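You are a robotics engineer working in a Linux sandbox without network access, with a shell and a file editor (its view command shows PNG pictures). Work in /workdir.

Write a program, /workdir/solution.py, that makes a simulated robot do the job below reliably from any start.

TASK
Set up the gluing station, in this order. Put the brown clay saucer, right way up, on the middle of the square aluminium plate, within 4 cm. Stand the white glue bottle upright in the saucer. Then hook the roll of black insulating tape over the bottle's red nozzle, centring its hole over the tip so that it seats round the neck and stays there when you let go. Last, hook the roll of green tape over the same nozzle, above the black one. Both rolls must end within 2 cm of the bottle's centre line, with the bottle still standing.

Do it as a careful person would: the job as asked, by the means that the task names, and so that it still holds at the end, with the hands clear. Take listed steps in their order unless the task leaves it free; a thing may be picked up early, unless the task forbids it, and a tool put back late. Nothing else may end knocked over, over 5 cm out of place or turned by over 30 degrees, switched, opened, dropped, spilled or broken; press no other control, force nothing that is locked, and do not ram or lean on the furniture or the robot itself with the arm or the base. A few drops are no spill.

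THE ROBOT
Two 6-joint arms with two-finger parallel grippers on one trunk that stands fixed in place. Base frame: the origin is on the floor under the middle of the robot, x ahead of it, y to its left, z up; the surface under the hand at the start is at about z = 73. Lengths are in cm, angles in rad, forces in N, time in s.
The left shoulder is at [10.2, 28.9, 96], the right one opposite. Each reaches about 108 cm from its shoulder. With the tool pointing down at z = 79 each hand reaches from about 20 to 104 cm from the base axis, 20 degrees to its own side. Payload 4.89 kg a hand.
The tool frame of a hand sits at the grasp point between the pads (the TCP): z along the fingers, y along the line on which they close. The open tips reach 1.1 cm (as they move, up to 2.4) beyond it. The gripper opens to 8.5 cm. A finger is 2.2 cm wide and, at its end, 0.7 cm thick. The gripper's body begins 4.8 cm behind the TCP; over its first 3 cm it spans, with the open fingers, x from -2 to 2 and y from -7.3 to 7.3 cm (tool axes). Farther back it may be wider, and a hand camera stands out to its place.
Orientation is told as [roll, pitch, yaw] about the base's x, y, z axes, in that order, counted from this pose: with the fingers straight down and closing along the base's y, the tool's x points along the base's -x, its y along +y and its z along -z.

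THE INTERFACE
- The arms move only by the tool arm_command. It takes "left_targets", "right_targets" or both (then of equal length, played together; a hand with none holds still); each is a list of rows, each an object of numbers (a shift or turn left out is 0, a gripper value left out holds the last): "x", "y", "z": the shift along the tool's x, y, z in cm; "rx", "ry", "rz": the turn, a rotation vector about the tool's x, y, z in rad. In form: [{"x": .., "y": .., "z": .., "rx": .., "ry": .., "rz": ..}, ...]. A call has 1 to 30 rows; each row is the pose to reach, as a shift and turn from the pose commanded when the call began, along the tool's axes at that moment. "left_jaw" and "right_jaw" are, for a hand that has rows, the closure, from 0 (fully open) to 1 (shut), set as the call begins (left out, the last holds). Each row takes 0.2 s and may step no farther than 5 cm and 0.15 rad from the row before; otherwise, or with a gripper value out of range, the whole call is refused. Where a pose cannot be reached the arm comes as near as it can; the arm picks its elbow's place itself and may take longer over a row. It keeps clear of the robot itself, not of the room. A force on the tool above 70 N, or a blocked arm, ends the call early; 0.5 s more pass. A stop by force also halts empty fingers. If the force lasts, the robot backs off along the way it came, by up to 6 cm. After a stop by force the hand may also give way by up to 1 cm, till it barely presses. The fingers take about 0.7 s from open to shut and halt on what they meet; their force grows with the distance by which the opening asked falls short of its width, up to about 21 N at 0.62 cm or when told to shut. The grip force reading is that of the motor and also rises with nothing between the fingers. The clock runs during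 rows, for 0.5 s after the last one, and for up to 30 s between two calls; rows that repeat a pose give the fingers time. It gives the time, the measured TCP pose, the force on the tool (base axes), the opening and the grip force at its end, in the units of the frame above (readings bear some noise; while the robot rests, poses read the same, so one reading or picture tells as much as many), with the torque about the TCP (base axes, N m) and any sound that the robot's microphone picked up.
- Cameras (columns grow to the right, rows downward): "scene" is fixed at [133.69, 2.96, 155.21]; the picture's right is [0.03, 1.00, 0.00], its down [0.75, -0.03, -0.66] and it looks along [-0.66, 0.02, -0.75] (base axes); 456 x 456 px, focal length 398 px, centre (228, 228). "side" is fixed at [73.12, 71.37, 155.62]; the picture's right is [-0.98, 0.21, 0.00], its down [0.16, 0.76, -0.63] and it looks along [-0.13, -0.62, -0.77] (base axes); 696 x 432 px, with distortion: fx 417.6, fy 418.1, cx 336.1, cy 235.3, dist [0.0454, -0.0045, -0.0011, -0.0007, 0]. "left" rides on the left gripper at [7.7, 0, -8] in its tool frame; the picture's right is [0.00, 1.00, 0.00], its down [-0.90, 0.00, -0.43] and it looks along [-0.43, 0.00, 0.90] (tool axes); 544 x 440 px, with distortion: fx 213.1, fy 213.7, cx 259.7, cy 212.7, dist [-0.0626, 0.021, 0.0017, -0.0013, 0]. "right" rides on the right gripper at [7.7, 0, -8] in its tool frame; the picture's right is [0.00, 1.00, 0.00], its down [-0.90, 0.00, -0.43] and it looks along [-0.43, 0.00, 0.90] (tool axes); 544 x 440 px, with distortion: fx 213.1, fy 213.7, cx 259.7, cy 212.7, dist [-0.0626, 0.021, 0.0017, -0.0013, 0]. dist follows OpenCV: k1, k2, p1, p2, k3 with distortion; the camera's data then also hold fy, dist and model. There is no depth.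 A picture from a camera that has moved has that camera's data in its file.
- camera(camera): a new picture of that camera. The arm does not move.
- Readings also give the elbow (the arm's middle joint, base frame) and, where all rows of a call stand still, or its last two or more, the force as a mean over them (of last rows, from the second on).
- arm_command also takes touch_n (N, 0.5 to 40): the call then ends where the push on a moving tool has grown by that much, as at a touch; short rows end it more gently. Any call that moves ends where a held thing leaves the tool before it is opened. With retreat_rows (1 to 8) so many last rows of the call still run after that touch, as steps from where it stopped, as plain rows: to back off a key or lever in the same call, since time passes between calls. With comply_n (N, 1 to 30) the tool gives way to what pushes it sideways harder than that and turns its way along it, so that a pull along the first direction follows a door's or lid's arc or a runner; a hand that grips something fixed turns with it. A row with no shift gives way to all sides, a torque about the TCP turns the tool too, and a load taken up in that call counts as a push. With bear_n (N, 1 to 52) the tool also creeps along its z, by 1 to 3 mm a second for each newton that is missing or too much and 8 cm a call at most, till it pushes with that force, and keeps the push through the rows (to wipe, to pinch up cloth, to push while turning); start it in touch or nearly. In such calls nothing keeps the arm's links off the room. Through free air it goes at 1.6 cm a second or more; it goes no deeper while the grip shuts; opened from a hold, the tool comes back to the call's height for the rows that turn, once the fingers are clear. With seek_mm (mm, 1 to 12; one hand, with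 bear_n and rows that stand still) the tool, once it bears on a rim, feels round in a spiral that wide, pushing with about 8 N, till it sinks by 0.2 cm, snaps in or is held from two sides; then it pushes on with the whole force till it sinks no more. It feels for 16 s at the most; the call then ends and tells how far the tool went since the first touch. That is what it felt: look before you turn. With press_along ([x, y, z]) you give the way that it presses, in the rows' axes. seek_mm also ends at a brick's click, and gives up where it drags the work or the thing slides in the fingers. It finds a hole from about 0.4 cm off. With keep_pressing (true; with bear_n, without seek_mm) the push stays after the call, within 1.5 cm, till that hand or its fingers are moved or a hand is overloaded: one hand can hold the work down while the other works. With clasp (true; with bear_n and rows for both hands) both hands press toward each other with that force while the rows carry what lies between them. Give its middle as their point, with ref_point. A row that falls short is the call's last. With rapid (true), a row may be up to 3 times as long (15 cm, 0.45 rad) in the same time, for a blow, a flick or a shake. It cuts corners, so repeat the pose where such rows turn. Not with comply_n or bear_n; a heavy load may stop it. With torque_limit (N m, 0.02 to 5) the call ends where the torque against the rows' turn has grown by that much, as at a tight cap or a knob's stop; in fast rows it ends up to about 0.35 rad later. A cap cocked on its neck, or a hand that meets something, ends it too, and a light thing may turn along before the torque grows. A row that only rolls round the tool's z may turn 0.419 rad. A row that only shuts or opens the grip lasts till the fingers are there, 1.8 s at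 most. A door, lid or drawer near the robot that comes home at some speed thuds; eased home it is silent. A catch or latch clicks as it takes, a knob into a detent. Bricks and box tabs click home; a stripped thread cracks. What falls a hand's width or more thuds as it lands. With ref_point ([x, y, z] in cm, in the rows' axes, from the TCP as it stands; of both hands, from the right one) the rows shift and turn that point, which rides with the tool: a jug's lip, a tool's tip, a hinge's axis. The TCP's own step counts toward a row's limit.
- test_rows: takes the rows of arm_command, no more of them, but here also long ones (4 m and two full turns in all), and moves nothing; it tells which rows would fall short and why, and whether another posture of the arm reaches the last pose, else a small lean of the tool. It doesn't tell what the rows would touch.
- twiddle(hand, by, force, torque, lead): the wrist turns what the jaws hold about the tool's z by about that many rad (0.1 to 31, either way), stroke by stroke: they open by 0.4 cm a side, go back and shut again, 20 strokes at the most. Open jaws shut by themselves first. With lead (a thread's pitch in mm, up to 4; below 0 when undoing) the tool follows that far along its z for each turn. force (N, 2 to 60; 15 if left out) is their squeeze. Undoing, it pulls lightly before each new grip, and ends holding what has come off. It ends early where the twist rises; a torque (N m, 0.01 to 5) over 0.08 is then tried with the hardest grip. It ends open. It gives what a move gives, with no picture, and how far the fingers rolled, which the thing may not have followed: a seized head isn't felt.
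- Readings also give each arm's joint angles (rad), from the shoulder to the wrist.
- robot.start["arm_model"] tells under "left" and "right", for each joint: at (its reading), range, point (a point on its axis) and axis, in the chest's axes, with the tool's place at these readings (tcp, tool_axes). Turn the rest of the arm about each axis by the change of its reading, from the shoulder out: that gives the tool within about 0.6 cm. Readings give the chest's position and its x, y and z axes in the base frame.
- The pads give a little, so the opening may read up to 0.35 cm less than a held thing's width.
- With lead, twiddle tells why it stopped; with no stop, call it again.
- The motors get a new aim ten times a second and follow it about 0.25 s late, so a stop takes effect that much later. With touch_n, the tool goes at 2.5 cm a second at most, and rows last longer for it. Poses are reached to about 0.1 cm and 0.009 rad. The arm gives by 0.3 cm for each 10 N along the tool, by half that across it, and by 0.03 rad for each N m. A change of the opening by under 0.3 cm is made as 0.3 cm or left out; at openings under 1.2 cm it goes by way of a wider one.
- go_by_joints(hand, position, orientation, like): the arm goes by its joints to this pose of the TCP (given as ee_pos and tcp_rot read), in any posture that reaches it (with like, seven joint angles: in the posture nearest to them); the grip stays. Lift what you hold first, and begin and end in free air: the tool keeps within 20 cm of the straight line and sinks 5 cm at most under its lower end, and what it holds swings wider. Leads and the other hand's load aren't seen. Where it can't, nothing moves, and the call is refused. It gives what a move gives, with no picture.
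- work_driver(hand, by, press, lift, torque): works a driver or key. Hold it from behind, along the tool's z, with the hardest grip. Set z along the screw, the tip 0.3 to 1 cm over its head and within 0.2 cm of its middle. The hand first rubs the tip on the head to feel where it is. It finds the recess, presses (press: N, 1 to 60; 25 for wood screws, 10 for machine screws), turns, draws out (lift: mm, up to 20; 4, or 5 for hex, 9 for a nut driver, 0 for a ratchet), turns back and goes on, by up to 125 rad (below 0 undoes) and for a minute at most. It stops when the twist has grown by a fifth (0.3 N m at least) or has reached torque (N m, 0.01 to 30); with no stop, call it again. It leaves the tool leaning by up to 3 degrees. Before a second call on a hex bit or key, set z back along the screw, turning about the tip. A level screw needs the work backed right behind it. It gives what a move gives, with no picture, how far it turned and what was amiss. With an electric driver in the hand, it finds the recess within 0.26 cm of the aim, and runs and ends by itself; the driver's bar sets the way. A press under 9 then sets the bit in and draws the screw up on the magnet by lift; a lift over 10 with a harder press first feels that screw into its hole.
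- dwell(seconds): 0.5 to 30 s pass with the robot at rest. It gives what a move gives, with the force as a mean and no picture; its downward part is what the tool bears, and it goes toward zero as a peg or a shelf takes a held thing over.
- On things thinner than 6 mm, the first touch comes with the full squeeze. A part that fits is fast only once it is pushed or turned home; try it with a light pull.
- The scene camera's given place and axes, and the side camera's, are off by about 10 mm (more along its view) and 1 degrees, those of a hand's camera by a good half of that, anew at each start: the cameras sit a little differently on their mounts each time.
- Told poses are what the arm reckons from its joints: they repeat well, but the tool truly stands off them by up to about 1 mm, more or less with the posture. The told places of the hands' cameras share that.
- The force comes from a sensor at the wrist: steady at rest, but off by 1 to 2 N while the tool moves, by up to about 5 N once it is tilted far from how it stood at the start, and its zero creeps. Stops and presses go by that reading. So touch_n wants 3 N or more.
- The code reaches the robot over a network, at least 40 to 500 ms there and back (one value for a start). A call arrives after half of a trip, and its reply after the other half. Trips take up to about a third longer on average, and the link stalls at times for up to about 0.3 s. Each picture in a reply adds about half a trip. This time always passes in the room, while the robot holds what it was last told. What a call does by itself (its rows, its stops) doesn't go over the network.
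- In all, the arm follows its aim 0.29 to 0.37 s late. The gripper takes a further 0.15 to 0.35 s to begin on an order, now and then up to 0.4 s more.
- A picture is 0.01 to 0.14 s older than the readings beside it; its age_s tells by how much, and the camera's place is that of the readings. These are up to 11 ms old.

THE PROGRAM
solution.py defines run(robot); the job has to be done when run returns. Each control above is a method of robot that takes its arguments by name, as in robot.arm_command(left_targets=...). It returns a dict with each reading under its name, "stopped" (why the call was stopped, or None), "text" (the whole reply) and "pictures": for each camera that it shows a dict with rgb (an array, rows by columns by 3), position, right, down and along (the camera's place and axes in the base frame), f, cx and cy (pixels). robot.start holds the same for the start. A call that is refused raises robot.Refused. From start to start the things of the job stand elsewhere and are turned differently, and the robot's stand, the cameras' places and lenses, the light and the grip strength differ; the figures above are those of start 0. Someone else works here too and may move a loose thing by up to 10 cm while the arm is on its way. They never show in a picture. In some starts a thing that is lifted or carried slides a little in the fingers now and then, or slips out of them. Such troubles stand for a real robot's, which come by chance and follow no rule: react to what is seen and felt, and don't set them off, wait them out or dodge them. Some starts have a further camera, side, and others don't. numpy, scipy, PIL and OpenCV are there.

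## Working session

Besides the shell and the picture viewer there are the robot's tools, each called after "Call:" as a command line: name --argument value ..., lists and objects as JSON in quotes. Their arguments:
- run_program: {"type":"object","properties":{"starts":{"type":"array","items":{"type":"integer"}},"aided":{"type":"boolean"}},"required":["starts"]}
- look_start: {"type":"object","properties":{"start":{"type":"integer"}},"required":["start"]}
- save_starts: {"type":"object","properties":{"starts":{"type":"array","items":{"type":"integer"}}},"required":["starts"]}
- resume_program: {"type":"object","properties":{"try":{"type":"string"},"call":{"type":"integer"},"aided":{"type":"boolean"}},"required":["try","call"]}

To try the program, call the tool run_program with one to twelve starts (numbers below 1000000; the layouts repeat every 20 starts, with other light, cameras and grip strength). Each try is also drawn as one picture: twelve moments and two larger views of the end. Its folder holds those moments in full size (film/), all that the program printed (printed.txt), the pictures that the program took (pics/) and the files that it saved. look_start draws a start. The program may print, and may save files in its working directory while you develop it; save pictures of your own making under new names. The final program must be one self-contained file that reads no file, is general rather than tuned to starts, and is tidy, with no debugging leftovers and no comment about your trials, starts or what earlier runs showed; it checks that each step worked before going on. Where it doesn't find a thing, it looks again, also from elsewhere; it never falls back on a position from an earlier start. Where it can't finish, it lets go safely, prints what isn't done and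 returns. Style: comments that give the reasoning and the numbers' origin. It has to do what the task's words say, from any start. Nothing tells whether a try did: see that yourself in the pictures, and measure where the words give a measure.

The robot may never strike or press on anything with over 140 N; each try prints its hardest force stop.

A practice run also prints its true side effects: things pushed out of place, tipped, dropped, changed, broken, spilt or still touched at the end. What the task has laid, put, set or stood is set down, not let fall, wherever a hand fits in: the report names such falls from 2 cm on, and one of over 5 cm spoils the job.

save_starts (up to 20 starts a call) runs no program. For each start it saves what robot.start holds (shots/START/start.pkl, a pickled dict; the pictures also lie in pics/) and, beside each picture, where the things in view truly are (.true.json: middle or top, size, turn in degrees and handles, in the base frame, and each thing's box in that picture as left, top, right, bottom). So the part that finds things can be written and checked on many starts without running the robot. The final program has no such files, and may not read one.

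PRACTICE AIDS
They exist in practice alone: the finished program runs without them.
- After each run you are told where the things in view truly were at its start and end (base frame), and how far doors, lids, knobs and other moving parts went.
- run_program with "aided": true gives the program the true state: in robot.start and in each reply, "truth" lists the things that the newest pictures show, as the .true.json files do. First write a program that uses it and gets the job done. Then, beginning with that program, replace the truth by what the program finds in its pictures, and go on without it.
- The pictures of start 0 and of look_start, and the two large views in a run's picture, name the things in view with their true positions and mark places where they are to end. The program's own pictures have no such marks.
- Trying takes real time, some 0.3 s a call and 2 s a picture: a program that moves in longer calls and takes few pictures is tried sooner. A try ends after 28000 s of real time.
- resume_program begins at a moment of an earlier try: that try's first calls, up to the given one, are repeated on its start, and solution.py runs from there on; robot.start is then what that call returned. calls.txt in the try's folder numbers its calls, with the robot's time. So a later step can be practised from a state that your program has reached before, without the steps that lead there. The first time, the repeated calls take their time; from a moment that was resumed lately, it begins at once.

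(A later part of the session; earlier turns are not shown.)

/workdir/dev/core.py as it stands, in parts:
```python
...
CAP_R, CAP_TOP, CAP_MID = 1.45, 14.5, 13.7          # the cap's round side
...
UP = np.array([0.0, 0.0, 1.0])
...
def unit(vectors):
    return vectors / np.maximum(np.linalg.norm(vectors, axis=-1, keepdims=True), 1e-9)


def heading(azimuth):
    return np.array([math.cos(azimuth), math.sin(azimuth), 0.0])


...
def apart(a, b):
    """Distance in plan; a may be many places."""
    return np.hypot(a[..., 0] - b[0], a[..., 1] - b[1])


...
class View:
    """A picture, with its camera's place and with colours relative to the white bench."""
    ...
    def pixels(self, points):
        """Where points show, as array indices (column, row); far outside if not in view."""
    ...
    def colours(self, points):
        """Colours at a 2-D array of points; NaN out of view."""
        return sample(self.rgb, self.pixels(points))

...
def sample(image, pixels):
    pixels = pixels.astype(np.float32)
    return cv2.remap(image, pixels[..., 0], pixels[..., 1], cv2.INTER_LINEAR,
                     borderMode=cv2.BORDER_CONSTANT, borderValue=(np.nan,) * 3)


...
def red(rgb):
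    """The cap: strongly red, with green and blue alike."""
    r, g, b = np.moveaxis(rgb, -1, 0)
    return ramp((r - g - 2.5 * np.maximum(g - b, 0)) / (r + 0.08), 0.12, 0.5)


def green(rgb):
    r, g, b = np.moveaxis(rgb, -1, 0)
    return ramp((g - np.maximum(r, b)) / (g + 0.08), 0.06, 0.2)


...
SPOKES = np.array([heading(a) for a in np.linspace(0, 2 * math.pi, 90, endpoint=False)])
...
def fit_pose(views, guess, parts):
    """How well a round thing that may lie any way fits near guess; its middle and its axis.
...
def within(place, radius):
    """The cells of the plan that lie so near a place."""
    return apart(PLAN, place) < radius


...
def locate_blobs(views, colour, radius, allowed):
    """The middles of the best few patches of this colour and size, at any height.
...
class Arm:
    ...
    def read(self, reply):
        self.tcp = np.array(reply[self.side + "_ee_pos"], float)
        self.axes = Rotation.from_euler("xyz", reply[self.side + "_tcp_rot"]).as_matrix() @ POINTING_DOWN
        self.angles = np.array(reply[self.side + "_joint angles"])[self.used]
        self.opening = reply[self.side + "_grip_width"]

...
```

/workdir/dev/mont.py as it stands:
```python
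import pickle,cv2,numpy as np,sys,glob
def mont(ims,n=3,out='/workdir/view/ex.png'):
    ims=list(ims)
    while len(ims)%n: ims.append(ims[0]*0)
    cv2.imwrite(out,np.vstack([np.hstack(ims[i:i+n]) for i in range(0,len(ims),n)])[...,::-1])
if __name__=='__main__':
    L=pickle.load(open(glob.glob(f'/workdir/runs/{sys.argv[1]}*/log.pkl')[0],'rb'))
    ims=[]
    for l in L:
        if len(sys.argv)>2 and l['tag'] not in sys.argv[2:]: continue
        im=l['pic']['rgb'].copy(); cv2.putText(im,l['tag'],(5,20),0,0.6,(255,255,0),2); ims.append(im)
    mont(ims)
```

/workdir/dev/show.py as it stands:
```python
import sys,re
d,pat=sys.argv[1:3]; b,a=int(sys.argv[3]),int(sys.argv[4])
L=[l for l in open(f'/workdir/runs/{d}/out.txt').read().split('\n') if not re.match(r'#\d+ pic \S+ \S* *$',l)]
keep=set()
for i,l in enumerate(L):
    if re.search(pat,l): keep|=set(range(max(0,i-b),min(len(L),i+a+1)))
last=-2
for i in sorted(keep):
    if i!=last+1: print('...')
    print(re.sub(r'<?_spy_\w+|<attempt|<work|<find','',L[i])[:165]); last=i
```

```bash
cd /workdir/dev; python3 show.py 013_start41 "FORCED..'glu" 0 52 | grep -v "fit_pose.*score 0.[0-5]" | cut -c1-150
```

```text
...
FORCED ('glu', 'way') 6 / 14 [83.71, 18.58, 90.91]
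#67 t141.6 l bring n14 [83.71, 18.58, 90.91] w4.24 Fz0.4 the held thing left the tool (fo glu(88.4, 19.7, 75.1)t90
#68 t143.7 l set_opening<let_go n5 [83.71, 18.58, 90.91] w4.24 Fz0.5  
#69 t146.2 l set_opening<let_go n5 [83.71, 18.58, 90.91] w8.52 Fz0.2  
#70 t148.0 l let_go n4 [83.67, 18.57, 95.38] w8.52 Fz-0.4  
The glue bottle: it slipped out of the fingers.
#71 t150.8 l travel<go_above<look_over n9 [83.76, 18.45, 98.31] w8.52 Fz0.3  
    watch glue bottle None
#73 t153.7 l travel<inspect<look_over n6 [77.3, 23.27, 98.27] w8.52 Fz0.0  
#75 t156.9 l travel<inspect<look_over n8 [64.19, 28.41, 98.27] w8.52 Fz0.1  
#77 t160.9 l travel<inspect<look_over n12 [82.47, 40.48, 98.34] w8.52 Fz0.9  
    fit_pose guess [83.8 23.  77. ] -> [83.69 23.99 78.14] [-0.56 -0.8  -0.23] tilt 103 score 0.71
    fit_pose guess [95.  16.8 75. ] -> [93.68 17.15 75.25] [ 0.94 -0.31  0.13] tilt 82 score 0.67
    fit_pose guess [92.8 18.  77. ] -> [93.13 17.62 76.08] [ 0.91 -0.38 -0.15] tilt 98 score 0.69
    fit_pose guess [85.8 21.5 75. ] -> [84.47 23.21 76.35] [-0.56  0.58  0.58] tilt 54 score 0.66
    choose left [-123.    0.  -45.   44.] bearing -13
#79 t169.2 l travel<come_in n13 [83.52, 23.85, 90.15] w8.52 Fz0.3  
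#80 t172.8 l come_in n4 [83.55, 23.89, 84.29] w8.52 Fz0.2  
#81 t175.8 l come_in n8 [83.58, 23.76, 79.7] w8.52 Fz-0.3  
#82 t178.6 l set_opening<grip<set_right n5 [83.58, 23.76, 79.69] w2.0 Fz-0.2  
#83 t181.1 l set_opening<let_go n5 [83.58, 23.76, 79.69] w4.28 Fz-0.1  
#84 t183.8 l set_opening<let_go n5 [83.58, 23.76, 79.69] w8.48 Fz-0.2  
#85 t185.6 l let_go n4 [83.6, 23.78, 84.21] w8.48 Fz-0.4  
The glue bottle: the grasp did not take.
#86 t190.6 l travel<go_above<look_over n20 [83.71, 24.02, 98.34] w8.48 Fz0.1  
    watch glue bottle None
#88 t193.4 l travel<inspect<look_over n6 [77.03, 28.37, 98.28] w8.48 Fz-0.6  
#90 t196.6 l travel<inspect<look_over n8 [63.43, 32.56, 98.27] w8.48 Fz-0.3  
#92 t200.8 l travel<inspect<look_over n12 [81.01, 45.85, 98.26] w8.48 Fz0.3  
    fit_pose guess [83.8 23.  77. ] -> [83.82 24.01 78.01] [-0.61 -0.77 -0.21] tilt 102 score 0.73
    fit_pose guess [95.2 16.8 75. ] -> [95.25 17.04 74.96] [-0.76  0.05  0.65] tilt 49 score 0.64
    fit_pose guess [83.5 20.2 75. ] -> [84.16 23.28 76.99] [0.35 0.66 0.67] tilt 48 score 0.62
    fit_pose guess [85.8 21.5 75. ] -> [83.98 23.8  77.49] [-0.72 -0.66  0.2 ] tilt 79 score 0.7
    fit_pose guess [93.2 18.2 77. ] -> [93.05 17.78 76.23] [ 0.92 -0.38 -0.11] tilt 96 score 0.69
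    choose left [-143.    0.  -45.   44.] bearing -13
#94 t209.1 l travel<come_in n15 [83.66, 23.86, 90.13] w8.48 Fz-0.3  
#95 t212.7 l come_in n5 [83.67, 23.85, 84.1] w8.48 Fz0.0  
#96 t215.7 l come_in n8 [83.67, 23.89, 79.62] w8.48 Fz0.3  
#97 t218.7 l set_opening<grip<set_right n5 [83.67, 23.89, 79.63] w2.0 Fz0.1  
#98 t221.2 l set_opening<let_go n5 [83.67, 23.89, 79.63] w4.28 Fz0.1  
#99 t223.7 l set_opening<let_go n5 [83.67, 23.89, 79.63] w8.52 Fz0.3  
#100 t225.6 l let_go n4 [83.69, 23.92, 84.12] w8.52 Fz-0.2  
The glue bottle: the grasp did not take.
#101 t231.0 l travel<go_above<look_over n22 [83.75, 23.97, 98.29] w8.52 Fz0.3  
    watch glue bottle None
#103 t233.8 l travel<inspect<look_over n6 [77.16, 28.36, 98.22] w8.52 Fz0.4  
#105 t237.0 l travel<inspect<look_over n8 [63.57, 32.64, 98.37] w8.52 Fz-0.4  
#107 t241.1 l travel<inspect<look_over n12 [81.16, 45.83, 98.3] w8.52 Fz0.4  
    fit_pose guess [84. 23. 77.] -> [83.83 23.93 77.98] [-0.6  -0.77 -0.21] tilt 102 score 0.73
    fit_pose guess [95.2 16.8 75. ] -> [95.28 17.02 74.93] [-0.76  0.06  0.64] tilt 50 score 0.63
    fit_pose guess [82.  24.5 81. ] -> [83.64 24.27 78.3 ] [-0.55 -0.82 -0.12] tilt 97 score 0.71
```

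```bash
cd /workdir/dev; python3 show.py 013_start40 "slipped" 5 2 | grep -v "fit_pose" | cut -c1-150 | sed -n 8,70p
```

```text
#28 t59.4 l travel<go_above<look_over n16 [79.66, 8.33, 98.39] w8.53 Fz-2.4  
#30 t61.1 dwell 
...
#44 t86.6 l come_in n8 [68.43, 14.05, 77.61] w2.32 Fz-1.5  
#45 t88.8 l set_opening<grip<bring n5 [68.43, 14.05, 77.6] w0.51 Fz-1.6  cla(75.6, 12.1, 75.6)t1
#46 t92.4 l bring n16 [80.75, 4.75, 80.18] w0.0 Fz-1.5 stopped in row 14 (left hand): t cla(84.0, 4.8, 75.5)t0
#47 t94.7 l set_opening<let_go n5 [80.77, 4.75, 80.17] w2.27 Fz-2.5  
#48 t96.3 l let_go n4 [78.4, 5.83, 83.83] w2.27 Fz-2.2  
The saucer: it slipped out of the fingers.
#49 t100.5 l travel<go_above<look_over n17 [87.53, 1.62, 98.34] w8.53 Fz-1.5  
#51 t102.1 dwell 
...
FORCED ('glu', 'way') 17 / 26 [64.32, 33.77, 90.87]
#84 t172.8 l bring n26 [64.32, 33.77, 90.87] w4.29 Fz-2.2 the held thing left the tool (fo glu(63.3, 36.1, 81.8)t1
#85 t174.6 l set_opening<let_go n5 [64.32, 33.77, 90.87] w4.29 Fz-2.0  
#86 t177.0 l set_opening<let_go n5 [64.32, 33.77, 90.87] w8.48 Fz-1.9  
#87 t178.7 l let_go n4 [64.22, 33.8, 95.37] w8.48 Fz-2.7  
The glue bottle: it slipped out of the fingers.
#88 t181.3 l travel<go_above<look_over n9 [65.08, 32.62, 98.34] w8.48 Fz-2.2  
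#90 t182.9 dwell 
...
#106 t209.5 l set_opening<grip<bring n5 [62.6, 36.47, 87.98] w2.92 Fz-1.8  
#107 t214.0 l bring n26 [74.43, 17.73, 90.82] w2.05 Fz-1.3 stopped in row 19 (left hand): t glu(72.5, 21.3, 81.8)t2
#108 t216.2 l set_opening<let_go n5 [74.44, 17.75, 90.82] w4.32 Fz-1.2  glu(72.7, 21.1, 81.7)t0
#109 t218.7 l set_opening<let_go n5 [74.44, 17.75, 90.82] w8.53 Fz-1.5  
#110 t220.3 l let_go n4 [74.44, 17.76, 95.24] w8.53 Fz-1.9  
The glue bottle: it slipped out of the fingers.
#111 t222.1 l travel<go_above<look_over n5 [75.15, 17.03, 98.37] w8.53 Fz-2.2  
#113 t223.7 dwell 
...
FORCED ('bla', 'hook') 7 / 13 [86.5, 2.71, 96.68]
#153 t295.9 l hook<bring n13 [86.5, 2.71, 96.68] w7.56 Fz-2.0 the held thing left the tool (fo ins(81.0, 10.0, 75.2)t180
#154 t297.8 l set_opening<let_go n5 [86.5, 2.71, 96.68] w7.56 Fz-2.0  
#155 t300.0 l set_opening<let_go n5 [86.58, 2.72, 96.7] w8.53 Fz-2.6  
#156 t301.2 l let_go n2 [86.58, 2.71, 98.31] w8.53 Fz-2.0  
The black roll: it slipped out of the fingers.
#157 t303.1 l travel<go_above<look_over n5 [86.85, 2.35, 98.28] w8.53 Fz-1.4  
    watch black roll None
...
#202 t388.5 r set_opening<grip<bring n5 [74.75, -30.68, 75.42] w6.21 Fz4.1  
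#203 t390.9 r bring n17 [75.76, -26.17, 80.85] w5.24 Fz3.6 stopped in row 7 (right hand): t ins(75.2, -30.2, 73.9)t0
#204 t393.3 r set_opening<let_go n5 [75.76, -26.17, 80.86] w7.53 Fz3.6  
#205 t395.3 r set_opening<let_go n5 [75.76, -26.17, 80.86] w8.53 Fz3.4  
#206 t396.9 r let_go n4 [75.75, -26.14, 85.36] w8.53 Fz2.8  
The green roll: it slipped out of the fingers.
#207 t399.2 r travel<go_above<look_over n7 [76.17, -25.92, 98.28] w8.53 Fz3.1  
#209 t400.8 dwell 
...
FORCED ('gre', 'hook') 9 / 12 [88.26, 0.04, 96.54]
#230 t437.6 r hook<bring n12 [88.26, 0.04, 96.54] w7.53 Fz3.6 the held thing left the tool (fo ins(88.5, 0.4, 87.8)t178 ins(79.6, -9.6, 75.2)t180
#231 t439.4 r set_opening<let_go n5 [88.26, 0.04, 96.54] w7.53 Fz3.3  
#232 t441.6 r set_opening<let_go n5 [88.25, 0.05, 96.54] w8.53 Fz3.5  
#233 t442.9 r let_go n2 [88.25, 0.04, 98.35] w8.53 Fz2.7  
The green roll: it slipped out of the fingers.
#234 t444.7 r travel<go_above<look_over n5 [88.61, 0.44, 98.28] w8.53 Fz3.3  
    watch green roll None
```

```bash
cd /workdir/dev; cat > t_insp.py <<'EOF'
import sys,glob,pickle,time
exec(open('/workdir/dev/core.py').read())
from mont import mont
np.set_printoptions(precision=2,suppress=True,linewidth=200)
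def triples(prefixes):
    for d in sorted(sum((glob.glob(f'/workdir/runs/{a}*') for a in prefixes),[])):
        D=pickle.load(open(d+'/log.pkl','rb')); L=D['log']; txt=open(d+'/out.txt').read().split('\n')
        for i,l in enumerate(L):
            if l['who'].startswith('inspect') and not L[i-1]['who'].startswith('inspect'):
                k=next(j for j,s in enumerate(txt) if s.startswith(f"#{l['n']} "))
                name=next(s for s in txt[k::-1] if s.startswith('    watch')).split()[1]
                S=[x for x in L[i:i+3] if x['who'].startswith('inspect')]
                views=[View(x['pic'],D['mounts'][x['cam']]) for x in S]
                place=View(L[i-1]['pic'],np.zeros(6)).tcp
                kind={'saucer':'clay saucer','glue':'glue bottle'}.get(name,'insulating tape')
                T=[t for x in S for t in (x['truth'] or []) if t['name']==kind]
                if kind=='insulating tape': T=[t for t in T if (np.nan_to_num(green(views[0].colours(np.array(t['centre'])+SPOKES[None]*np.array([1.,2,2.7])[:,None,None]))).mean()>.08)==(name=='green')] or T
                t=min(T,key=lambda t:apart(np.array(t['centre']),place)) if T else None
                yield d[-11:],l['n'],name,views,t,D,[x['pic']['rgb'] for x in S],place
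if __name__=='__main__':
    seen={}
    for d,n,name,views,t,D,P,place in triples(sys.argv[1:]):
        if t and t['tilt']>20 and name=='glue' and (d,name) not in seen and len(P)==3:
            print(d,n,name,t)
            row=[]
            for v,p in zip(views,P):
                c=v.pixels(np.array(t['centre'])).round().astype(int); p=np.pad(p,((70,70),(70,70),(0,0)))
                row.append(cv2.resize(p[c[1]:c[1]+140,c[0]:c[0]+140],(260,260)))
            seen[d,name]=np.hstack(row)
    mont(list(seen.values())[:10],2)
EOF
python3 t_insp.py 013
```

```text
013_start41 74 glue {'name': 'glue bottle', 'centre': [88.4, 19.7, 75.1], 'size': [6.6, 4.2, 17.5], 'yaw': -113.0, 'tilt': 90, 'foot_top_z': [72.8, 77.3]}
013_start46 75 glue {'name': 'glue bottle', 'centre': [68.1, 31.0, 75.1], 'size': [6.6, 4.2, 17.5], 'yaw': -89.0, 'tilt': 90, 'foot_top_z': [72.8, 77.3]}
013_start47 76 glue {'name': 'glue bottle', 'centre': [95.3, 38.4, 75.1], 'size': [6.6, 4.2, 17.5], 'yaw': -90.0, 'tilt': 90, 'foot_top_z': [72.8, 77.3]}
013_start49 91 glue {'name': 'glue bottle', 'centre': [75.7, 21.6, 75.1], 'size': [6.6, 4.2, 17.5], 'yaw': 81.0, 'tilt': 90, 'foot_top_z': [72.8, 77.3]}
013_start55 82 glue {'name': 'glue bottle', 'centre': [66.5, 16.1, 75.1], 'size': [6.6, 4.2, 17.5], 'yaw': -128.0, 'tilt': 90, 'foot_top_z': [72.8, 77.3]}
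```

View /workdir/view/ex.png

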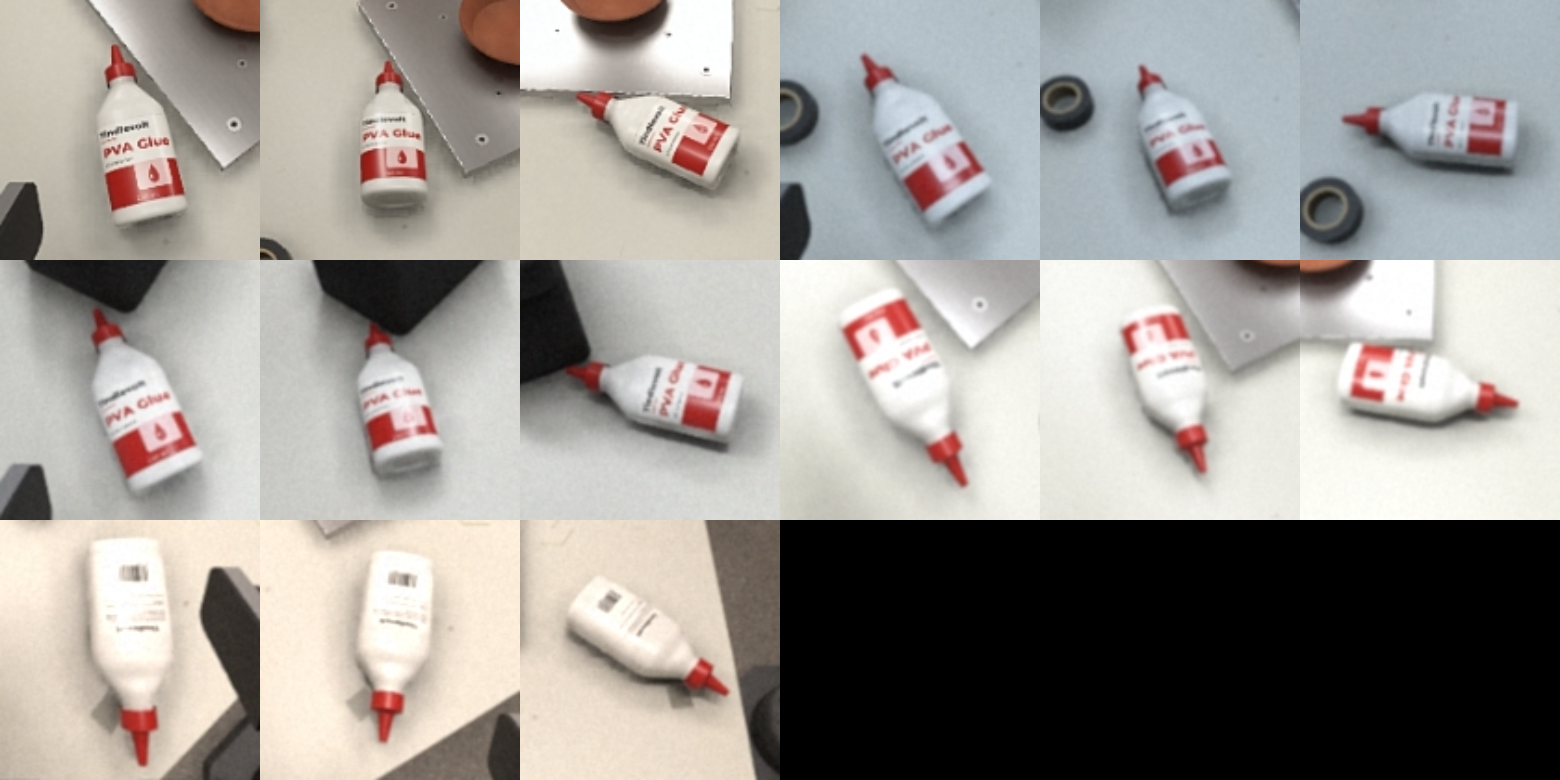

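```bash
cd /workdir/dev; cat > t_cap.py <<'EOF'
from t_insp import *
def oc(view, image, middles, axes, profile, width, blind):
    sight = unit(middles.mean(0) - view.place)
    right = unit(np.cross(view.axes[:, 1], sight))
    turns = np.linspace(0, 2 * math.pi, 24, endpoint=False)[:, None]
    outward = np.cos(turns) * right + np.sin(turns) * np.cross(sight, right)
    along = (axes @ outward.T)[..., None]
    across = outward - along * axes[:, None]
    reach = along * profile[:, 0] + np.linalg.norm(across, axis=-1, keepdims=True) * profile[:, 1]
    circles = profile[reach.argmax(-1)]
    corners = view.pixels(middles[:, None] + circles[..., :1] * axes[:, None] + circles[..., 1:] * unit(across))
    sides = np.roll(corners, -1, axis=1) - corners
    step = unit(sides[..., ::-1] * [1, -1]) * width
    drop = sum(np.tanh(4 * np.nan_to_num(sample(image, on - step) - sample(image, on + step)))
               for on in (corners + 0.25 * sides, corners + 0.75 * sides))
    w=np.linalg.norm(sides, axis=-1)*(blind*unit(along[...,0])*12**.5<0.9)
    return np.average(drop / 2, axis=1, weights=w + 1e-6)
def lonely(views,m):
    o=[]
    for v in views:
        s=unit(m-v.place); a=unit(np.cross(s,v.axes[:,1])); b=np.cross(s,a)
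        ring=m+(SPOKES[:,:1]*a+SPOKES[:,1:2]*b)[None]*np.arange(2.6,4.6,.3)[:,None,None]
        o.append(np.nan_to_num(red(v.colours(ring))).mean())
    return np.array(o)
V={'A':([(-0.6, CAP_R), (0.9, CAP_R)],[(0.9, 0.7), (3.8, 0.3)],0),'B':([(-0.6, CAP_R), (0.9, CAP_R)],[(0.9, 0.7), (3.8, 0.3)],1),
   'C':([(-0.8, CAP_R), (0.8, CAP_R)],[(0.8, 0.75), (3.8, 0.28)],1)}
seen=set(); E={k:[] for k in V}
for d,n,name,views,t,D,P,place in triples(sys.argv[1:]):
    if name!='glue' or t is None or t['tilt']<20: continue
    key=(d,tuple(np.round(place[:2]/4)),tuple(t['centre']))
    if key in seen: continue
    seen.add(key)
    y=math.radians(t['yaw']); G=locate_blobs(views,red,2.0,within(place,27))
    c=np.array(t['centre']); ax=max((heading(y+math.pi/2)*s for s in (1,-1)),key=lambda a:np.nan_to_num(red(views[0].colours((c+a*7)[None,None]))).sum()+np.nan_to_num(red(views[1].colours((c+a*7)[None,None]))).sum())
    cap=c+4.95*ax
    g=min(G,key=lambda g:np.linalg.norm(g-cap))
    o=f"{d[-2:]} {n} t{t['tilt']} lone "+' '.join(f"{'*' if np.linalg.norm(x-cap)<3.5 else ''}{lonely(views,x).mean():.2f}" for x in G)
    for k,(p1,p2,bl) in V.items():
        outline_contrast=lambda view,image,m,a,profile,w: oc(view,image,m,a,profile,w,bl*(1 if profile[0,1]>1 else -1))
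        sc,m,a=fit_pose(views,g,[(p1,red),(p2,red)])
        e=np.array([(m-cap)@ax,(m-cap)@np.cross(UP,ax),(m-cap)[2],math.degrees(a@np.cross(UP,ax)),math.degrees(a[2])])
        if t['tilt']==90: E[k].append(e)
        o+=f" | {k} {sc:.2f} {e.round(1)}"
    print(o)
for k in V: print(k,np.mean(E[k],0),np.std(E[k],0))
EOF
python3 t_cap.py 013 | sed 's/  */ /g'
```

```text
41 74 t90 lone 0.09 *0.00 0.14 *0.01 0.17 | A 0.69 [ 0.2 -0.1 1. 0.3 -8.4] | B 0.69 [ 0.2 -0.1 1. 0.3 -8.4] | C 0.68 [ 0.3 -0.1 1. -1.9 -8.1]
41 89 t90 lone 0.08 *0.00 0.13 0.14 *0.00 | A 0.69 [ 0.1 0. 1.1 0.6 -6.4] | B 0.69 [ 0.1 0. 1.1 0.6 -6.4] | C 0.68 [ 0.2 0. 1.1 0.9 -8. ]
41 123 t90 lone 0.08 *0.00 0.14 *0.00 0.17 | A 0.69 [ 0.1 -0.1 1.1 -2. -7. ] | B 0.69 [ 0.1 -0.1 1.1 -2. -7. ] | C 0.68 [ 0.2 -0.1 1.1 -1.3 -7.5]
41 138 t90 lone 0.08 *0.00 0.14 *0.00 0.16 | A 0.70 [ 0. 0. 1.2 -0.2 -6.9] | B 0.70 [ 0. 0. 1.2 -0.2 -6.9] | C 0.69 [ 0.1 0. 1.2 1.2 -9.4]
41 155 t90 lone 0.08 *0.00 0.14 *0.00 0.07 | A 0.68 [ 0.1 0. 1.1 -1.2 -8.1] | B 0.68 [ 0.1 0. 1.1 -1.2 -8.1] | C 0.68 [ 0.3 0. 1. -1.6 -8.9]
41 170 t90 lone 0.07 *0.00 0.13 0.07 *0.00 | A 0.69 [ 0.3 -0. 1. 0.4 -6.9] | B 0.69 [ 0.3 -0. 1. 0.4 -6.9] | C 0.68 [ 0.3 -0. 1.1 0.3 -8.1]
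41 187 t90 lone 0.08 *0.00 0.14 0.08 0.15 | A 0.69 [ 0.2 -0. 1. -0.5 -6.6] | B 0.69 [ 0.2 -0. 1. -0.5 -6.6] | C 0.64 [ 2.4 0.5 0. -22.6 30.4]
46 75 t90 lone 0.06 *0.00 0.13 *0.01 0.05 | A 0.69 [ 0.4 -0.1 0.8 -0.4 -8.6] | B 0.69 [ 0.4 -0.1 0.8 -0.4 -8.6] | C 0.67 [ 0.6 -0.2 0.6 -0.6 -8.8]
46 90 t90 lone 0.06 *0.00 0.04 0.12 *0.00 | A 0.68 [ 0.3 -0. 0.8 -2.2 -6.8] | B 0.68 [ 0.3 -0. 0.8 -2.2 -6.8] | C 0.67 [ -0.1 0.1 1.5 -0.3 -11.9]
46 105 t90 lone 0.06 *0.00 0.13 0.04 *0.00 | A 0.69 [ -0.1 0.1 1.3 0.2 -11.4] | B 0.69 [ -0.1 0.1 1.3 0.2 -11.4] | C 0.68 [ -0. 0.1 1.3 0.4 -11.1]
46 120 t90 lone 0.06 *0.00 0.12 *0.00 0.04 | A 0.68 [ -0. 0. 1.2 0.9 -11. ] | B 0.68 [ -0. 0. 1.2 0.9 -11. ] | C 0.68 [-0.1 0.1 1.4 -0.6 -8.9]
46 137 t90 lone 0.06 0.06 *0.00 0.01 0.00 | A 0.73 [ 1.7 -0.4 -1.8 8.6 54.9] | B 0.73 [ 1.7 -0.4 -1.8 8.6 54.9] | C 0.72 [ 3.2 -0.9 -1.9 24.6 30.1]
47 76 t90 lone 0.07 *0.00 *0.01 0.13 0.06 | A 0.66 [ 0.6 0. 0.5 0.4 -6.6] | B 0.66 [ 0.6 0. 0.5 0.4 -6.6] | C 0.66 [ 2. -0.1 0. 11. 43.1]
47 91 t90 lone 0.06 *0.00 *0.01 0.15 0.06 | A 0.69 [ 1.1 -0.2 -0.4 3.8 11.7] | B 0.69 [ 1.1 -0.2 -0.4 3.8 11.7] | C 0.69 [ 0.3 0.2 0.8 0.2 -13.3]
47 106 t90 lone 0.06 *0.00 *0.00 0.05 0.16 | A 0.69 [ 0.2 0.2 0.7 -5.5 -7.9] | B 0.69 [ 0.2 0.2 0.7 -5.5 -7.9] | C 0.69 [ 0.4 0.1 0.6 -4.2 -7.4]
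47 121 t90 lone 0.06 *0.00 *0.00 0.05 0.15 | A 0.68 [ 0.1 0.2 0.7 0.8 -8.7] | B 0.68 [ 0.1 0.2 0.7 0.8 -8.7] | C 0.68 [ 0. 0.3 1.1 0.6 -12.8]
47 136 t90 lone 0.06 *0.00 0.05 *0.01 0.16 | A 0.68 [ 0.1 0.1 0.7 0.1 -12.1] | B 0.68 [ 0.1 0.1 0.7 0.1 -12.1] | C 0.68 [ 0.2 0.1 0.8 0.1 -12.5]
47 151 t90 lone 0.07 *0.00 0.05 *0.00 0.13 | A 0.70 [ 0.5 0.1 0.4 -0.6 -6. ] | B 0.70 [ 0.5 0.1 0.4 -0.6 -6. ] | C 0.69 [ 0.4 0.1 0.6 -2. -8.4]
47 166 t90 lone 0.06 *0.00 0.05 *0.00 0.14 | A 0.68 [ 0.4 0.1 0.5 -3. -7.2] | B 0.68 [ 0.4 0.1 0.5 -3. -7.2] | C 0.67 [ 0.5 0.1 0.5 -3.3 -9.5]
47 181 t90 lone 0.06 *0.00 0.05 *0.00 0.14 | A 0.68 [ 0.3 0.1 0.6 -5.1 -8.7] | B 0.68 [ 0.3 0.1 0.6 -5.1 -8.7] | C 0.67 [ 0.5 0. 0.5 -5.1 -9.2]
49 91 t90 lone *0.00 0.06 0.08 0.12 0.02 | A 0.85 [0.2 0.2 0. 1.1 3.8] | B 0.85 [0.2 0.2 0. 1.1 3.8] | C 0.83 [ 0.4 0.3 0. -5. 4.9]
49 99 t90 lone *0.00 0.06 0.07 0.02 0.05 | A 0.86 [ 0. 0.1 0.2 3.4 -5.5] | B 0.86 [ 0. 0.1 0.2 3.4 -5.5] | C 0.85 [ 0.1 0.2 -0.1 3.8 -5.3]
49 117 t102 lone 0.00 0.00 0.01 0.03 0.06 | A 0.72 [-2.9 4.7 -1.1 51.2 -5.7] | B 0.72 [-2.9 4.7 -1.1 51.2 -5.7] | C 0.71 [ -2.9 5. -1.2 50.4 -16.1]
49 125 t102 lone 0.00 0.00 0.04 0.00 0.02 | A 0.81 [-2.8 4.7 -0.8 50.2 -9.3] | B 0.81 [-2.8 4.7 -0.8 50.2 -9.3] | C 0.74 [-2.6 4.7 -0.6 51.2 -9.8]
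49 143 t90 lone 0.00 *0.02 0.01 0.01 0.07 | A 0.67 [ 1.2 1.2 1.3 12.1 44.2] | B 0.67 [ 1.2 1.2 1.3 12.1 44.2] | C 0.67 [ 1.1 1.3 1.6 11.7 44. ]
49 161 t90 lone *0.00 0.02 0.01 0.01 0.07 | A 0.84 [ 0.2 0.5 0.5 -0.1 2. ] | B 0.84 [ 0.2 0.5 0.5 -0.1 2. ] | C 0.82 [ 0.4 0.5 0.4 -0.4 2.3]
49 179 t90 lone 0.00 *0.00 0.04 0.02 0.02 | A 0.66 [ 1.3 1.1 1.2 11.5 44.5] | B 0.66 [ 1.3 1.1 1.2 11.5 44.5] | C 0.67 [ 1.3 1.1 1.2 12.1 44.5]
49 197 t90 lone 0.00 *0.02 0.01 0.01 0.08 | A 0.66 [ 1.2 1.2 1.4 12. 45. ] | B 0.66 [ 1.2 1.2 1.4 12. 45. ] | C 0.66 [ 1.1 1.1 1.3 14. 45.3]
49 205 t90 lone *0.00 0.02 0.05 0.01 0.01 | A 0.86 [0.1 0.6 0.1 3.8 0.4] | B 0.86 [0.1 0.6 0.1 3.8 0.4] | C 0.84 [0.2 0.6 0. 3.9 0.5]
49 223 t90 lone *0.00 0.02 *0.06 0.02 0.00 | A 0.83 [ 0.3 -0. 0.2 -7. 9.1] | B 0.83 [ 0.3 -0. 0.2 -7. 9.1] | C 0.80 [ 0.5 -0.2 0.2 -3.1 2.3]
49 241 t90 lone *0.00 0.01 0.01 0.00 0.07 | A 0.78 [ 0.3 -0.3 0.3 -7.4 6.9] | B 0.78 [ 0.3 -0.3 0.3 -7.4 6.9] | C 0.76 [ 0.4 -0.3 0.3 -5.2 3.7]
55 82 t90 lone *0.00 0.02 0.07 *0.07 *0.10 | A 0.85 [-0. -0.1 0.8 -0.5 3.5] | B 0.85 [-0. -0.1 0.8 -0.5 3.5] | C 0.83 [ 0.1 -0.1 0.7 -0.9 4.3]
55 90 t90 lone *0.01 0.01 *0.08 *0.09 *0.09 | A 0.86 [-0.1 0.1 0.8 -1. -3.9] | B 0.86 [-0.1 0.1 0.8 -1. -3.9] | C 0.84 [-0. 0.1 0.6 -0.2 -3.8]
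55 106 t90 lone *0.00 0.03 *0.07 0.11 *0.11 | A 0.86 [ 0. -0.1 1. 4.8 -0.5] | B 0.86 [ 0. -0.1 1. 4.8 -0.5] | C 0.86 [ 0.1 -0. 0.9 5.3 -0.7]
55 114 t90 lone *0.01 0.00 0.00 *0.09 0.05 | A 0.86 [-0. -0. 0.8 1.7 1.6] | B 0.86 [-0. -0. 0.8 1.7 1.6] | C 0.85 [-0.2 -0. -0.6 1.3 2.8]
A [0.34 0.14 0.67 0.91 2.2 ] [ 0.44 0.37 0.6 4.67 17.74]
B [0.34 0.14 0.67 0.91 2.2 ] [ 0.44 0.37 0.6 4.67 17.74]
C [0.52 0.16 0.64 1. 2.57] [ 0.73 0.41 0.68 7.54 18.42]
```

```bash
cd /workdir/dev; cat > t_cap.py <<'EOF'
from t_insp import *
import t_insp
def oc(view, image, middles, axes, profile, width, blind, fr):
    sight = unit(middles.mean(0) - view.place)
    right = unit(np.cross(view.axes[:, 1], sight))
    turns = np.linspace(0, 2 * math.pi, 24, endpoint=False)[:, None]
    outward = np.cos(turns) * right + np.sin(turns) * np.cross(sight, right)
    along = (axes @ outward.T)[..., None]
    across = outward - along * axes[:, None]
    reach = along * profile[:, 0] + np.linalg.norm(across, axis=-1, keepdims=True) * profile[:, 1]
    which=reach.argmax(-1)
    circles = profile[which]
    corners = view.pixels(middles[:, None] + circles[..., :1] * axes[:, None] + circles[..., 1:] * unit(across))
    sides = np.roll(corners, -1, axis=1) - corners
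    step = unit(sides[..., ::-1] * [1, -1]) * width
    drop = sum(np.tanh(4 * np.nan_to_num(sample(image, on - step) - sample(image, on + step)))
               for on in (corners + fr * sides, corners + (1-fr) * sides))
    w=np.linalg.norm(sides, axis=-1)
    if blind: w=w*((which>0)|(np.roll(which,-1,axis=1)>0))
    return np.average(drop / 2, axis=1, weights=w + 1e-6)
cap1=[(-0.6, CAP_R), (0.9, CAP_R)]; noz=[(0.9, 0.7), (3.8, 0.3)]
V={'A':(cap1,noz,0,.25),'B':(cap1,noz,1,.25),'C':(cap1,noz,1,.18),'D':([(-0.75, CAP_R), (0.8, CAP_R)],[(0.8, 0.75), (3.8, 0.28)],1,.18)}
seen=set(); E={k:[] for k in V}; SL={k:[] for k in V}
for d,n,name,views,t,D,P,place in triples(sys.argv[1:]):
    if name!='glue' or t is None or t['tilt']!=90: continue
    key=(d,tuple(np.round(place[:2]/4)),tuple(np.round(t['centre'])))
    if key in seen: continue
    seen.add(key)
    y=math.radians(t['yaw']); G=locate_blobs(views,red,2.0,within(place,27))
    c=np.array(t['centre']); ax=max((heading(y+math.pi/2)*s for s in (1,-1)),key=lambda a:np.nan_to_num(red(views[0].colours((c+a*7)[None,None]))).sum()+np.nan_to_num(red(views[1].colours((c+a*7)[None,None]))).sum())
    cap=c+4.95*ax
    g=min(G,key=lambda g:np.linalg.norm(g-cap)); lab=min(G,key=lambda g:np.linalg.norm(g-(c-5*ax)))
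    o=f"{d[-2:]} {n} off{apart(place,cap):.0f}"
    for k,(p1,p2,bl,fr) in V.items():
        t_insp.outline_contrast=lambda view,image,m,a,profile,w: oc(view,image,m,a,profile,w,bl,fr)
        sc,m,a=fit_pose(views,g,[(p1,red),(p2,red)])
        e=np.array([(m-cap)@ax,(m-cap)@np.cross(UP,ax),(m-cap)[2],math.degrees(a@np.cross(UP,ax)),math.degrees(a[2])])
        E[k].append(e); sl=fit_pose(views,lab,[(p1,red),(p2,red)])[0]; SL[k].append((sc,sl))
        if k in 'AC': o+=f" | {k} {sc:.2f}/{sl:.2f} {e.round(1)}"
    print(o)
for k in V: print(k,np.median(E[k],0),np.std(E[k],0),np.median(SL[k],0))
EOF
python3 t_cap.py 013 | sed 's/  */ /g'
```

```text
41 74 off9 | A 0.69/0.55 [ 0.2 -0.1 1. 0.3 -8.4] | C 0.90/0.68 [ 0.5 -0.1 0.8 -0.1 -7.9]
41 89 off11 | A 0.69/0.62 [ 0.1 0. 1.1 0.6 -6.4] | C 0.89/0.67 [ 0.5 -0.1 0.8 -4.5 -8.3]
41 123 off9 | A 0.69/0.66 [ 0.1 -0.1 1.1 -2. -7. ] | C 0.90/0.80 [ 0.5 -0.1 0.8 -2.9 -8. ]
41 155 off8 | A 0.68/0.55 [ 0.1 0. 1.1 -1.2 -8.1] | C 0.89/0.69 [ 0.4 -0.1 0.8 -3.8 -8.9]
41 170 off11 | A 0.69/0.54 [ 0.3 -0. 1. 0.4 -6.9] | C 0.89/0.68 [ 0.5 -0.1 0.8 -2.6 -7.7]
41 187 off12 | A 0.69/0.67 [ 0.2 -0. 1. -0.5 -6.6] | C 0.89/0.78 [ 0.5 -0.1 0.8 -3.7 -9. ]
46 75 off10 | A 0.69/0.68 [ 0.4 -0.1 0.8 -0.4 -8.6] | C 0.87/0.88 [ 0.4 -0.2 0.7 -2.8 -11.1]
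46 90 off9 | A 0.68/0.69 [ 0.3 -0. 0.8 -2.2 -6.8] | C 0.87/0.87 [ 0.3 -0.1 0.8 -4.6 -8.2]
46 105 off10 | A 0.69/0.64 [ -0.1 0.1 1.3 0.2 -11.4] | C 0.88/0.77 [ 0.3 -0.1 0.7 -3.8 -9.6]
46 120 off10 | A 0.68/0.71 [ -0. 0. 1.2 0.9 -11. ] | C 0.87/0.88 [ 0.4 -0.1 0.7 -4.9 -9.4]
46 137 off9 | A 0.73/0.73 [ 1.7 -0.4 -1.8 8.6 54.9] | C 0.94/0.92 [ 2.5 -0.6 -3.1 8.8 55.2]
47 76 off11 | A 0.66/0.68 [ 0.6 0. 0.5 0.4 -6.6] | C 0.87/0.84 [ 0.6 0. 0.3 -2.8 -9.7]
47 91 off10 | A 0.69/0.69 [ 1.1 -0.2 -0.4 3.8 11.7] | C 0.89/0.84 [ 0.6 0. 0.4 -1.8 -8.1]
47 106 off10 | A 0.69/0.70 [ 0.2 0.2 0.7 -5.5 -7.9] | C 0.89/0.88 [ 0.4 0.1 0.5 -1.4 -8.6]
47 121 off10 | A 0.68/0.70 [ 0.1 0.2 0.7 0.8 -8.7] | C 0.89/0.87 [ 0.5 0.1 0.4 -3. -8.3]
47 136 off10 | A 0.68/0.69 [ 0.1 0.1 0.7 0.1 -12.1] | C 0.90/0.86 [ 0.5 0. 0.4 -3.9 -10.2]
47 166 off9 | A 0.68/0.65 [ 0.4 0.1 0.5 -3. -7.2] | C 0.88/0.74 [ 0.6 0.1 0.3 -3.5 -9.2]
47 181 off10 | A 0.68/0.65 [ 0.3 0.1 0.6 -5.1 -8.7] | C 0.89/0.84 [ 0.6 -0. 0.3 -3.7 -9.4]
49 91 off9 | A 0.85/0.59 [0.2 0.2 0. 1.1 3.8] | C 0.95/0.74 [ 0.2 0.2 -0.1 0.2 3.2]
49 99 off0 | A 0.86/0.66 [ 0. 0.1 0.2 3.4 -5.5] | C 0.94/0.82 [ 0. 0.1 0.1 5.8 -9. ]
49 143 off3 | A 0.67/0.83 [ 1.2 1.2 1.3 12.1 44.2] | C 0.81/0.92 [ 1.2 1. 1.2 16.1 44.3]
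49 161 off7 | A 0.84/0.66 [ 0.2 0.5 0.5 -0.1 2. ] | C 0.94/0.81 [0.2 0.5 0.3 0.2 4.7]
49 197 off2 | A 0.66/0.83 [ 1.2 1.2 1.4 12. 45. ] | C 0.80/0.93 [ 1.2 0.9 1.1 16.4 45.2]
49 205 off1 | A 0.86/0.67 [0.1 0.6 0.1 3.8 0.4] | C 0.94/0.80 [-0. 0.6 -0.1 4. 6.2]
49 223 off4 | A 0.83/0.62 [ 0.3 -0. 0.2 -7. 9.1] | C 0.93/0.73 [ 0.2 -0.1 0.2 -2. 0.7]
49 241 off7 | A 0.78/0.64 [ 0.3 -0.3 0.3 -7.4 6.9] | C 0.92/0.77 [ 0.2 -0.2 0.3 2.6 -13.7]
55 82 off16 | A 0.85/0.86 [-0. -0.1 0.8 -0.5 3.5] | C 0.95/0.95 [-0.1 -0.1 0.7 0.2 0.6]
55 90 off0 | A 0.86/0.86 [-0.1 0.1 0.8 -1. -3.9] | C 0.94/0.93 [ -0. -0.1 1.1 4.8 -15.4]
55 106 off11 | A 0.86/0.86 [ 0. -0.1 1. 4.8 -0.5] | C 0.94/0.94 [-0. 0.2 0.6 -2.3 3.3]
55 114 off0 | A 0.86/0.86 [-0. -0. 0.8 1.7 1.6] | C 0.99/0.99 [ -0.2 0.1 -0.6 -0.1 -14.1]
A [ 0.22 0.02 0.77 0.2 -6.47] [ 0.42 0.34 0.61 4.48 16.76] [0.69 0.67]
B [ 0.39 -0.01 0.55 -3.25 -8.15] [ 0.55 0.31 1.01 6.15 20.56] [0.92 0.81]
C [ 0.43 -0.05 0.52 -2.16 -8.28] [ 0.49 0.32 0.76 5.45 17.47] [0.89 0.84]
D [ 0.56 -0.02 0.45 -2.35 -10.27] [ 0.42 0.32 0.59 5.5 18.74] [0.89 0.87]
```

```bash
cd /workdir/dev; python3 show.py 013_start55 "FORCED..'glu" 0 75 | grep -v "fit_pose" | cut -c1-140 | sed -n 12,48p; echo; python3 show.py 013_start49 "choose" 0 9 | grep -v "fit_pose" | cut -c1-140 | sed -n 38,100p
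```

```text
#85 t181.3 l travel<inspect<look_over n12 [78.5, 37.7, 98.3] w8.52 Fz-3.2  
#87 t188.6 l travel<go_above<look_over n11 [62.68, 19.17, 98.41] w8.52 Fz-4.0  
    watch glue bottle None
#89 t191.5 l travel<inspect<look_over n6 [56.77, 24.52, 98.27] w8.52 Fz-3.7  
#91 t194.8 l travel<inspect<look_over n8 [43.96, 30.84, 98.29] w8.52 Fz-3.6  
#93 t198.9 l travel<inspect<look_over n12 [63.38, 41.2, 98.31] w8.52 Fz-3.2  
    choose left [-42.   0. -45.  44.] bearing -22
#95 t207.4 l travel<come_in n15 [62.87, 18.96, 87.8] w8.52 Fz0.4  
#96 t211.1 l come_in n4 [62.86, 18.86, 81.92] w8.52 Fz0.3  
#97 t214.2 l come_in n8 [62.79, 18.88, 77.42] w8.52 Fz0.6  
#98 t217.3 l set_opening<grip<set_right n5 [62.79, 18.88, 77.46] w2.88 Fz0.8  glu(66.4, 15.6, 75.1)t90
#99 t220.9 l set_right n29 [63.48, 18.59, 94.03] w1.8 Fz0.3 stopped in row 11 (left hand): t glu(58.5, 22.5, 75.1)t90
#100 t223.6 l set_opening<let_go n5 [63.51, 18.59, 94.02] w4.32 Fz0.0  
#101 t226.4 l set_opening<let_go n5 [63.51, 18.59, 94.02] w8.52 Fz0.0  
#102 t228.3 l let_go n4 [63.48, 18.6, 98.29] w8.52 Fz0.3  
The glue bottle: it slipped out of the fingers.
#103 t231.4 l travel<go_above<look_over n10 [63.31, 18.69, 98.3] w8.52 Fz-3.9  
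    watch glue bottle None
#105 t234.3 l travel<inspect<look_over n6 [57.44, 24.12, 98.29] w8.52 Fz-3.8  
#107 t237.6 l travel<inspect<look_over n8 [44.69, 30.43, 98.33] w8.52 Fz-3.5  
#109 t241.7 l travel<inspect<look_over n12 [64.11, 40.67, 98.2] w8.52 Fz-3.2  
#111 t249.2 l travel<go_above<look_over n11 [54.77, 25.96, 98.38] w8.52 Fz-4.0  
    watch glue bottle None
#113 t252.2 l travel<inspect<look_over n6 [48.57, 30.73, 98.2] w8.52 Fz-3.9  
#115 t255.1 l travel<inspect<look_over n8 [37.67, 35.31, 98.42] w8.52 Fz-3.5  
The glue bottle: the hand does not get there.
#116 t258.1 l travel<go_above<look_over n9 [54.8, 25.86, 98.22] w8.52 Fz-3.9  
    watch glue bottle None
#118 t261.0 l travel<inspect<look_over n6 [48.59, 30.81, 98.28] w8.52 Fz-3.9  
#120 t263.7 l travel<inspect<look_over n8 [37.8, 35.39, 98.31] w8.52 Fz-3.9  
The glue bottle: the hand does not get there.
#121 t266.6 l travel<go_above<look_over n9 [54.86, 25.8, 98.16] w8.52 Fz-3.7  
    watch glue bottle None
#123 t269.5 l travel<inspect<look_over n6 [48.59, 30.83, 98.32] w8.52 Fz-3.9  
#125 t272.2 l travel<inspect<look_over n8 [37.79, 35.38, 98.31] w8.52 Fz-3.2  
The glue bottle: the hand does not get there.
#126 t275.1 l travel<go_above<look_over n9 [54.78, 25.86, 98.24] w8.52 Fz-3.5  

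#76 t139.0 l come_in n4 [74.99, 37.56, 92.53] w8.53 Fz-1.5  
    watch glue bottle [75.93 37.18 73.  ]
#78 t142.0 l come_in n8 [75.03, 37.59, 87.98] w8.53 Fz-1.6  
    watch glue bottle [75.97 37.19 73.  ]
#80 t145.0 l set_opening<grip<bring n5 [75.03, 37.59, 87.98] w2.92 Fz-1.6  
FORCED ('glu', 'way') 16 / 24 [78.15, 19.99, 90.9]
#84 t154.6 l bring n24 [78.15, 19.99, 90.9] w4.28 Fz-2.8 the held thing left the tool (fo glu(75.7, 21.6, 75.1)t90
...
    choose left [-187.    0.  -46.   44.] bearing -17
#104 t194.4 l travel<come_in n20 [70.61, 22.34, 87.38] w8.47 Fz-0.2  
#105 t197.9 l come_in n4 [70.61, 22.35, 81.45] w8.47 Fz0.5  
#106 t200.7 l come_in n8 [70.58, 22.44, 76.84] w8.47 Fz0.7  
#107 t203.5 l set_opening<grip<set_right n5 [70.58, 22.44, 76.85] w3.0 Fz1.1  
#108 t209.4 l set_right n23 [80.21, 9.69, 93.99] w2.95 Fz-2.6  glu(83.1, 9.6, 88.0)t30
#109 t210.6 l raise_to<set_down n2 [80.17, 9.69, 91.65] w2.95 Fz-2.3  glu(83.1, 9.6, 85.6)t30
#110 t212.6 l raise_to<lower n18 [80.15, 9.73, 90.89] w2.95 Fz-1.8 stopped in row 7 (left hand): th glu(83.1, 9.6, 84.9)t30
#111 t215.0 l set_opening<let_go n5 [80.15, 9.73, 90.89] w4.28 Fz0.3  glu(69.0, 13.2, 76.3)t102
#112 t217.4 l set_opening<let_go n5 [80.15, 9.73, 90.89] w8.53 Fz0.6  
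...
    choose left [-186.    0.  -46.   44.] bearing -26
#130 t255.2 l travel<come_in n19 [63.68, 13.2, 87.63] w8.53 Fz1.4  
#131 t258.6 l come_in n5 [63.7, 13.27, 81.63] w8.53 Fz0.5  
#132 t261.4 l come_in n8 [63.68, 13.27, 77.07] w8.53 Fz0.2  
#133 t264.0 l set_opening<grip<set_right n5 [63.68, 13.27, 77.08] w3.05 Fz0.2  
#134 t269.9 l set_right n23 [80.23, 9.72, 94.06] w2.92 Fz-1.9  glu(84.3, 9.5, 88.8)t43
#135 t271.1 l raise_to<set_down n2 [80.19, 9.73, 91.56] w2.92 Fz-1.9  glu(84.3, 9.5, 86.3)t43
#136 t275.5 l raise_to<lower n18 [80.22, 9.7, 88.73] w2.92 Fz-0.8  cla(89.0, 0.5, 75.5)t0 glu(84.3, 9.6, 83.4)t44
#137 t277.7 l set_opening<let_go n5 [80.23, 9.75, 88.66] w4.28 Fz0.6  glu(79.0, 10.5, 77.5)t90
#138 t280.1 l set_opening<let_go n5 [80.23, 9.75, 88.66] w8.53 Fz0.5  
...
    choose left [-185.    0.  -46.   44.] bearing -25
#148 t303.8 l travel<come_in n18 [73.38, 10.56, 90.03] w8.53 Fz0.7  
#149 t307.2 l come_in n4 [73.5, 10.58, 84.03] w8.53 Fz1.0  
#150 t310.0 l come_in n8 [73.57, 10.58, 79.54] w8.53 Fz0.8  
#151 t312.6 l set_opening<grip<set_right n5 [73.58, 10.58, 79.55] w2.95 Fz0.9  
#152 t317.1 l set_right n16 [80.17, 9.84, 94.02] w2.92 Fz-2.9  glu(84.1, 9.8, 88.3)t42
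#153 t318.4 l raise_to<set_down n2 [80.17, 9.87, 91.7] w2.92 Fz-2.7  glu(84.0, 9.8, 86.0)t42
#154 t323.0 l raise_to<lower n19 [80.21, 9.79, 88.59] w2.92 Fz-1.2  glu(84.1, 9.7, 82.9)t42
#155 t325.2 l set_opening<let_go n5 [80.2, 9.79, 88.59] w4.28 Fz1.4  glu(78.7, 10.6, 77.5)t90
#156 t327.6 l set_opening<let_go n5 [80.2, 9.79, 88.59] w8.47 Fz1.2  
...
    choose left [-185.    0.  -46.   44.] bearing -25
#166 t351.3 l travel<come_in n18 [73.32, 10.79, 90.09] w8.47 Fz0.4  
#167 t354.6 l come_in n5 [73.3, 10.82, 84.07] w8.47 Fz0.7  
#168 t357.5 l come_in n8 [73.34, 10.84, 79.59] w8.47 Fz0.6  
#169 t360.3 l set_opening<grip<set_right n5 [73.34, 10.85, 79.59] w2.95 Fz0.7  
#170 t365.4 l set_right n18 [80.24, 9.88, 94.04] w2.92 Fz-2.6  
#171 t366.6 l raise_to<set_down n2 [80.19, 9.92, 91.61] w2.92 Fz-2.3  
#172 t370.9 l raise_to<lower n18 [80.22, 9.87, 88.6] w2.92 Fz-2.3  
#173 t373.1 l set_opening<let_go n5 [80.22, 9.87, 88.59] w4.28 Fz0.7  glu(78.6, 10.8, 77.5)t90
#174 t375.5 l set_opening<let_go n5 [80.22, 9.87, 88.59] w8.53 Fz0.7  
...
    choose left [-185.    0.  -46.   44.] bearing -25
#184 t399.1 l travel<come_in n18 [73.31, 11.05, 90.08] w8.53 Fz0.9  
#185 t402.5 l come_in n5 [73.18, 11.16, 83.94] w8.53 Fz0.5  
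#186 t405.4 l come_in n8 [73.21, 11.15, 79.44] w8.53 Fz-0.1  
#187 t408.0 l set_opening<grip<set_right n5 [73.21, 11.16, 79.45] w2.92 Fz-0.2  
#188 t412.9 l set_right n18 [80.21, 9.76, 93.99] w2.92 Fz-2.9  glu(83.8, 9.7, 88.1)t36
#189 t414.1 l raise_to<set_down n2 [80.21, 9.79, 91.67] w2.92 Fz-2.0  glu(83.8, 9.7, 85.8)t36
#190 t418.9 l raise_to<lower n19 [80.22, 9.82, 88.9] w2.92 Fz-1.6 stopped in row 19 (left hand): t glu(83.8, 9.8, 83.0)t36
#191 t421.1 l set_opening<let_go n5 [80.22, 9.82, 88.91] w4.28 Fz0.2  glu(77.6, 10.6, 77.5)t90
#192 t423.5 l set_opening<let_go n5 [80.22, 9.83, 88.91] w8.53 Fz0.5  
...
```

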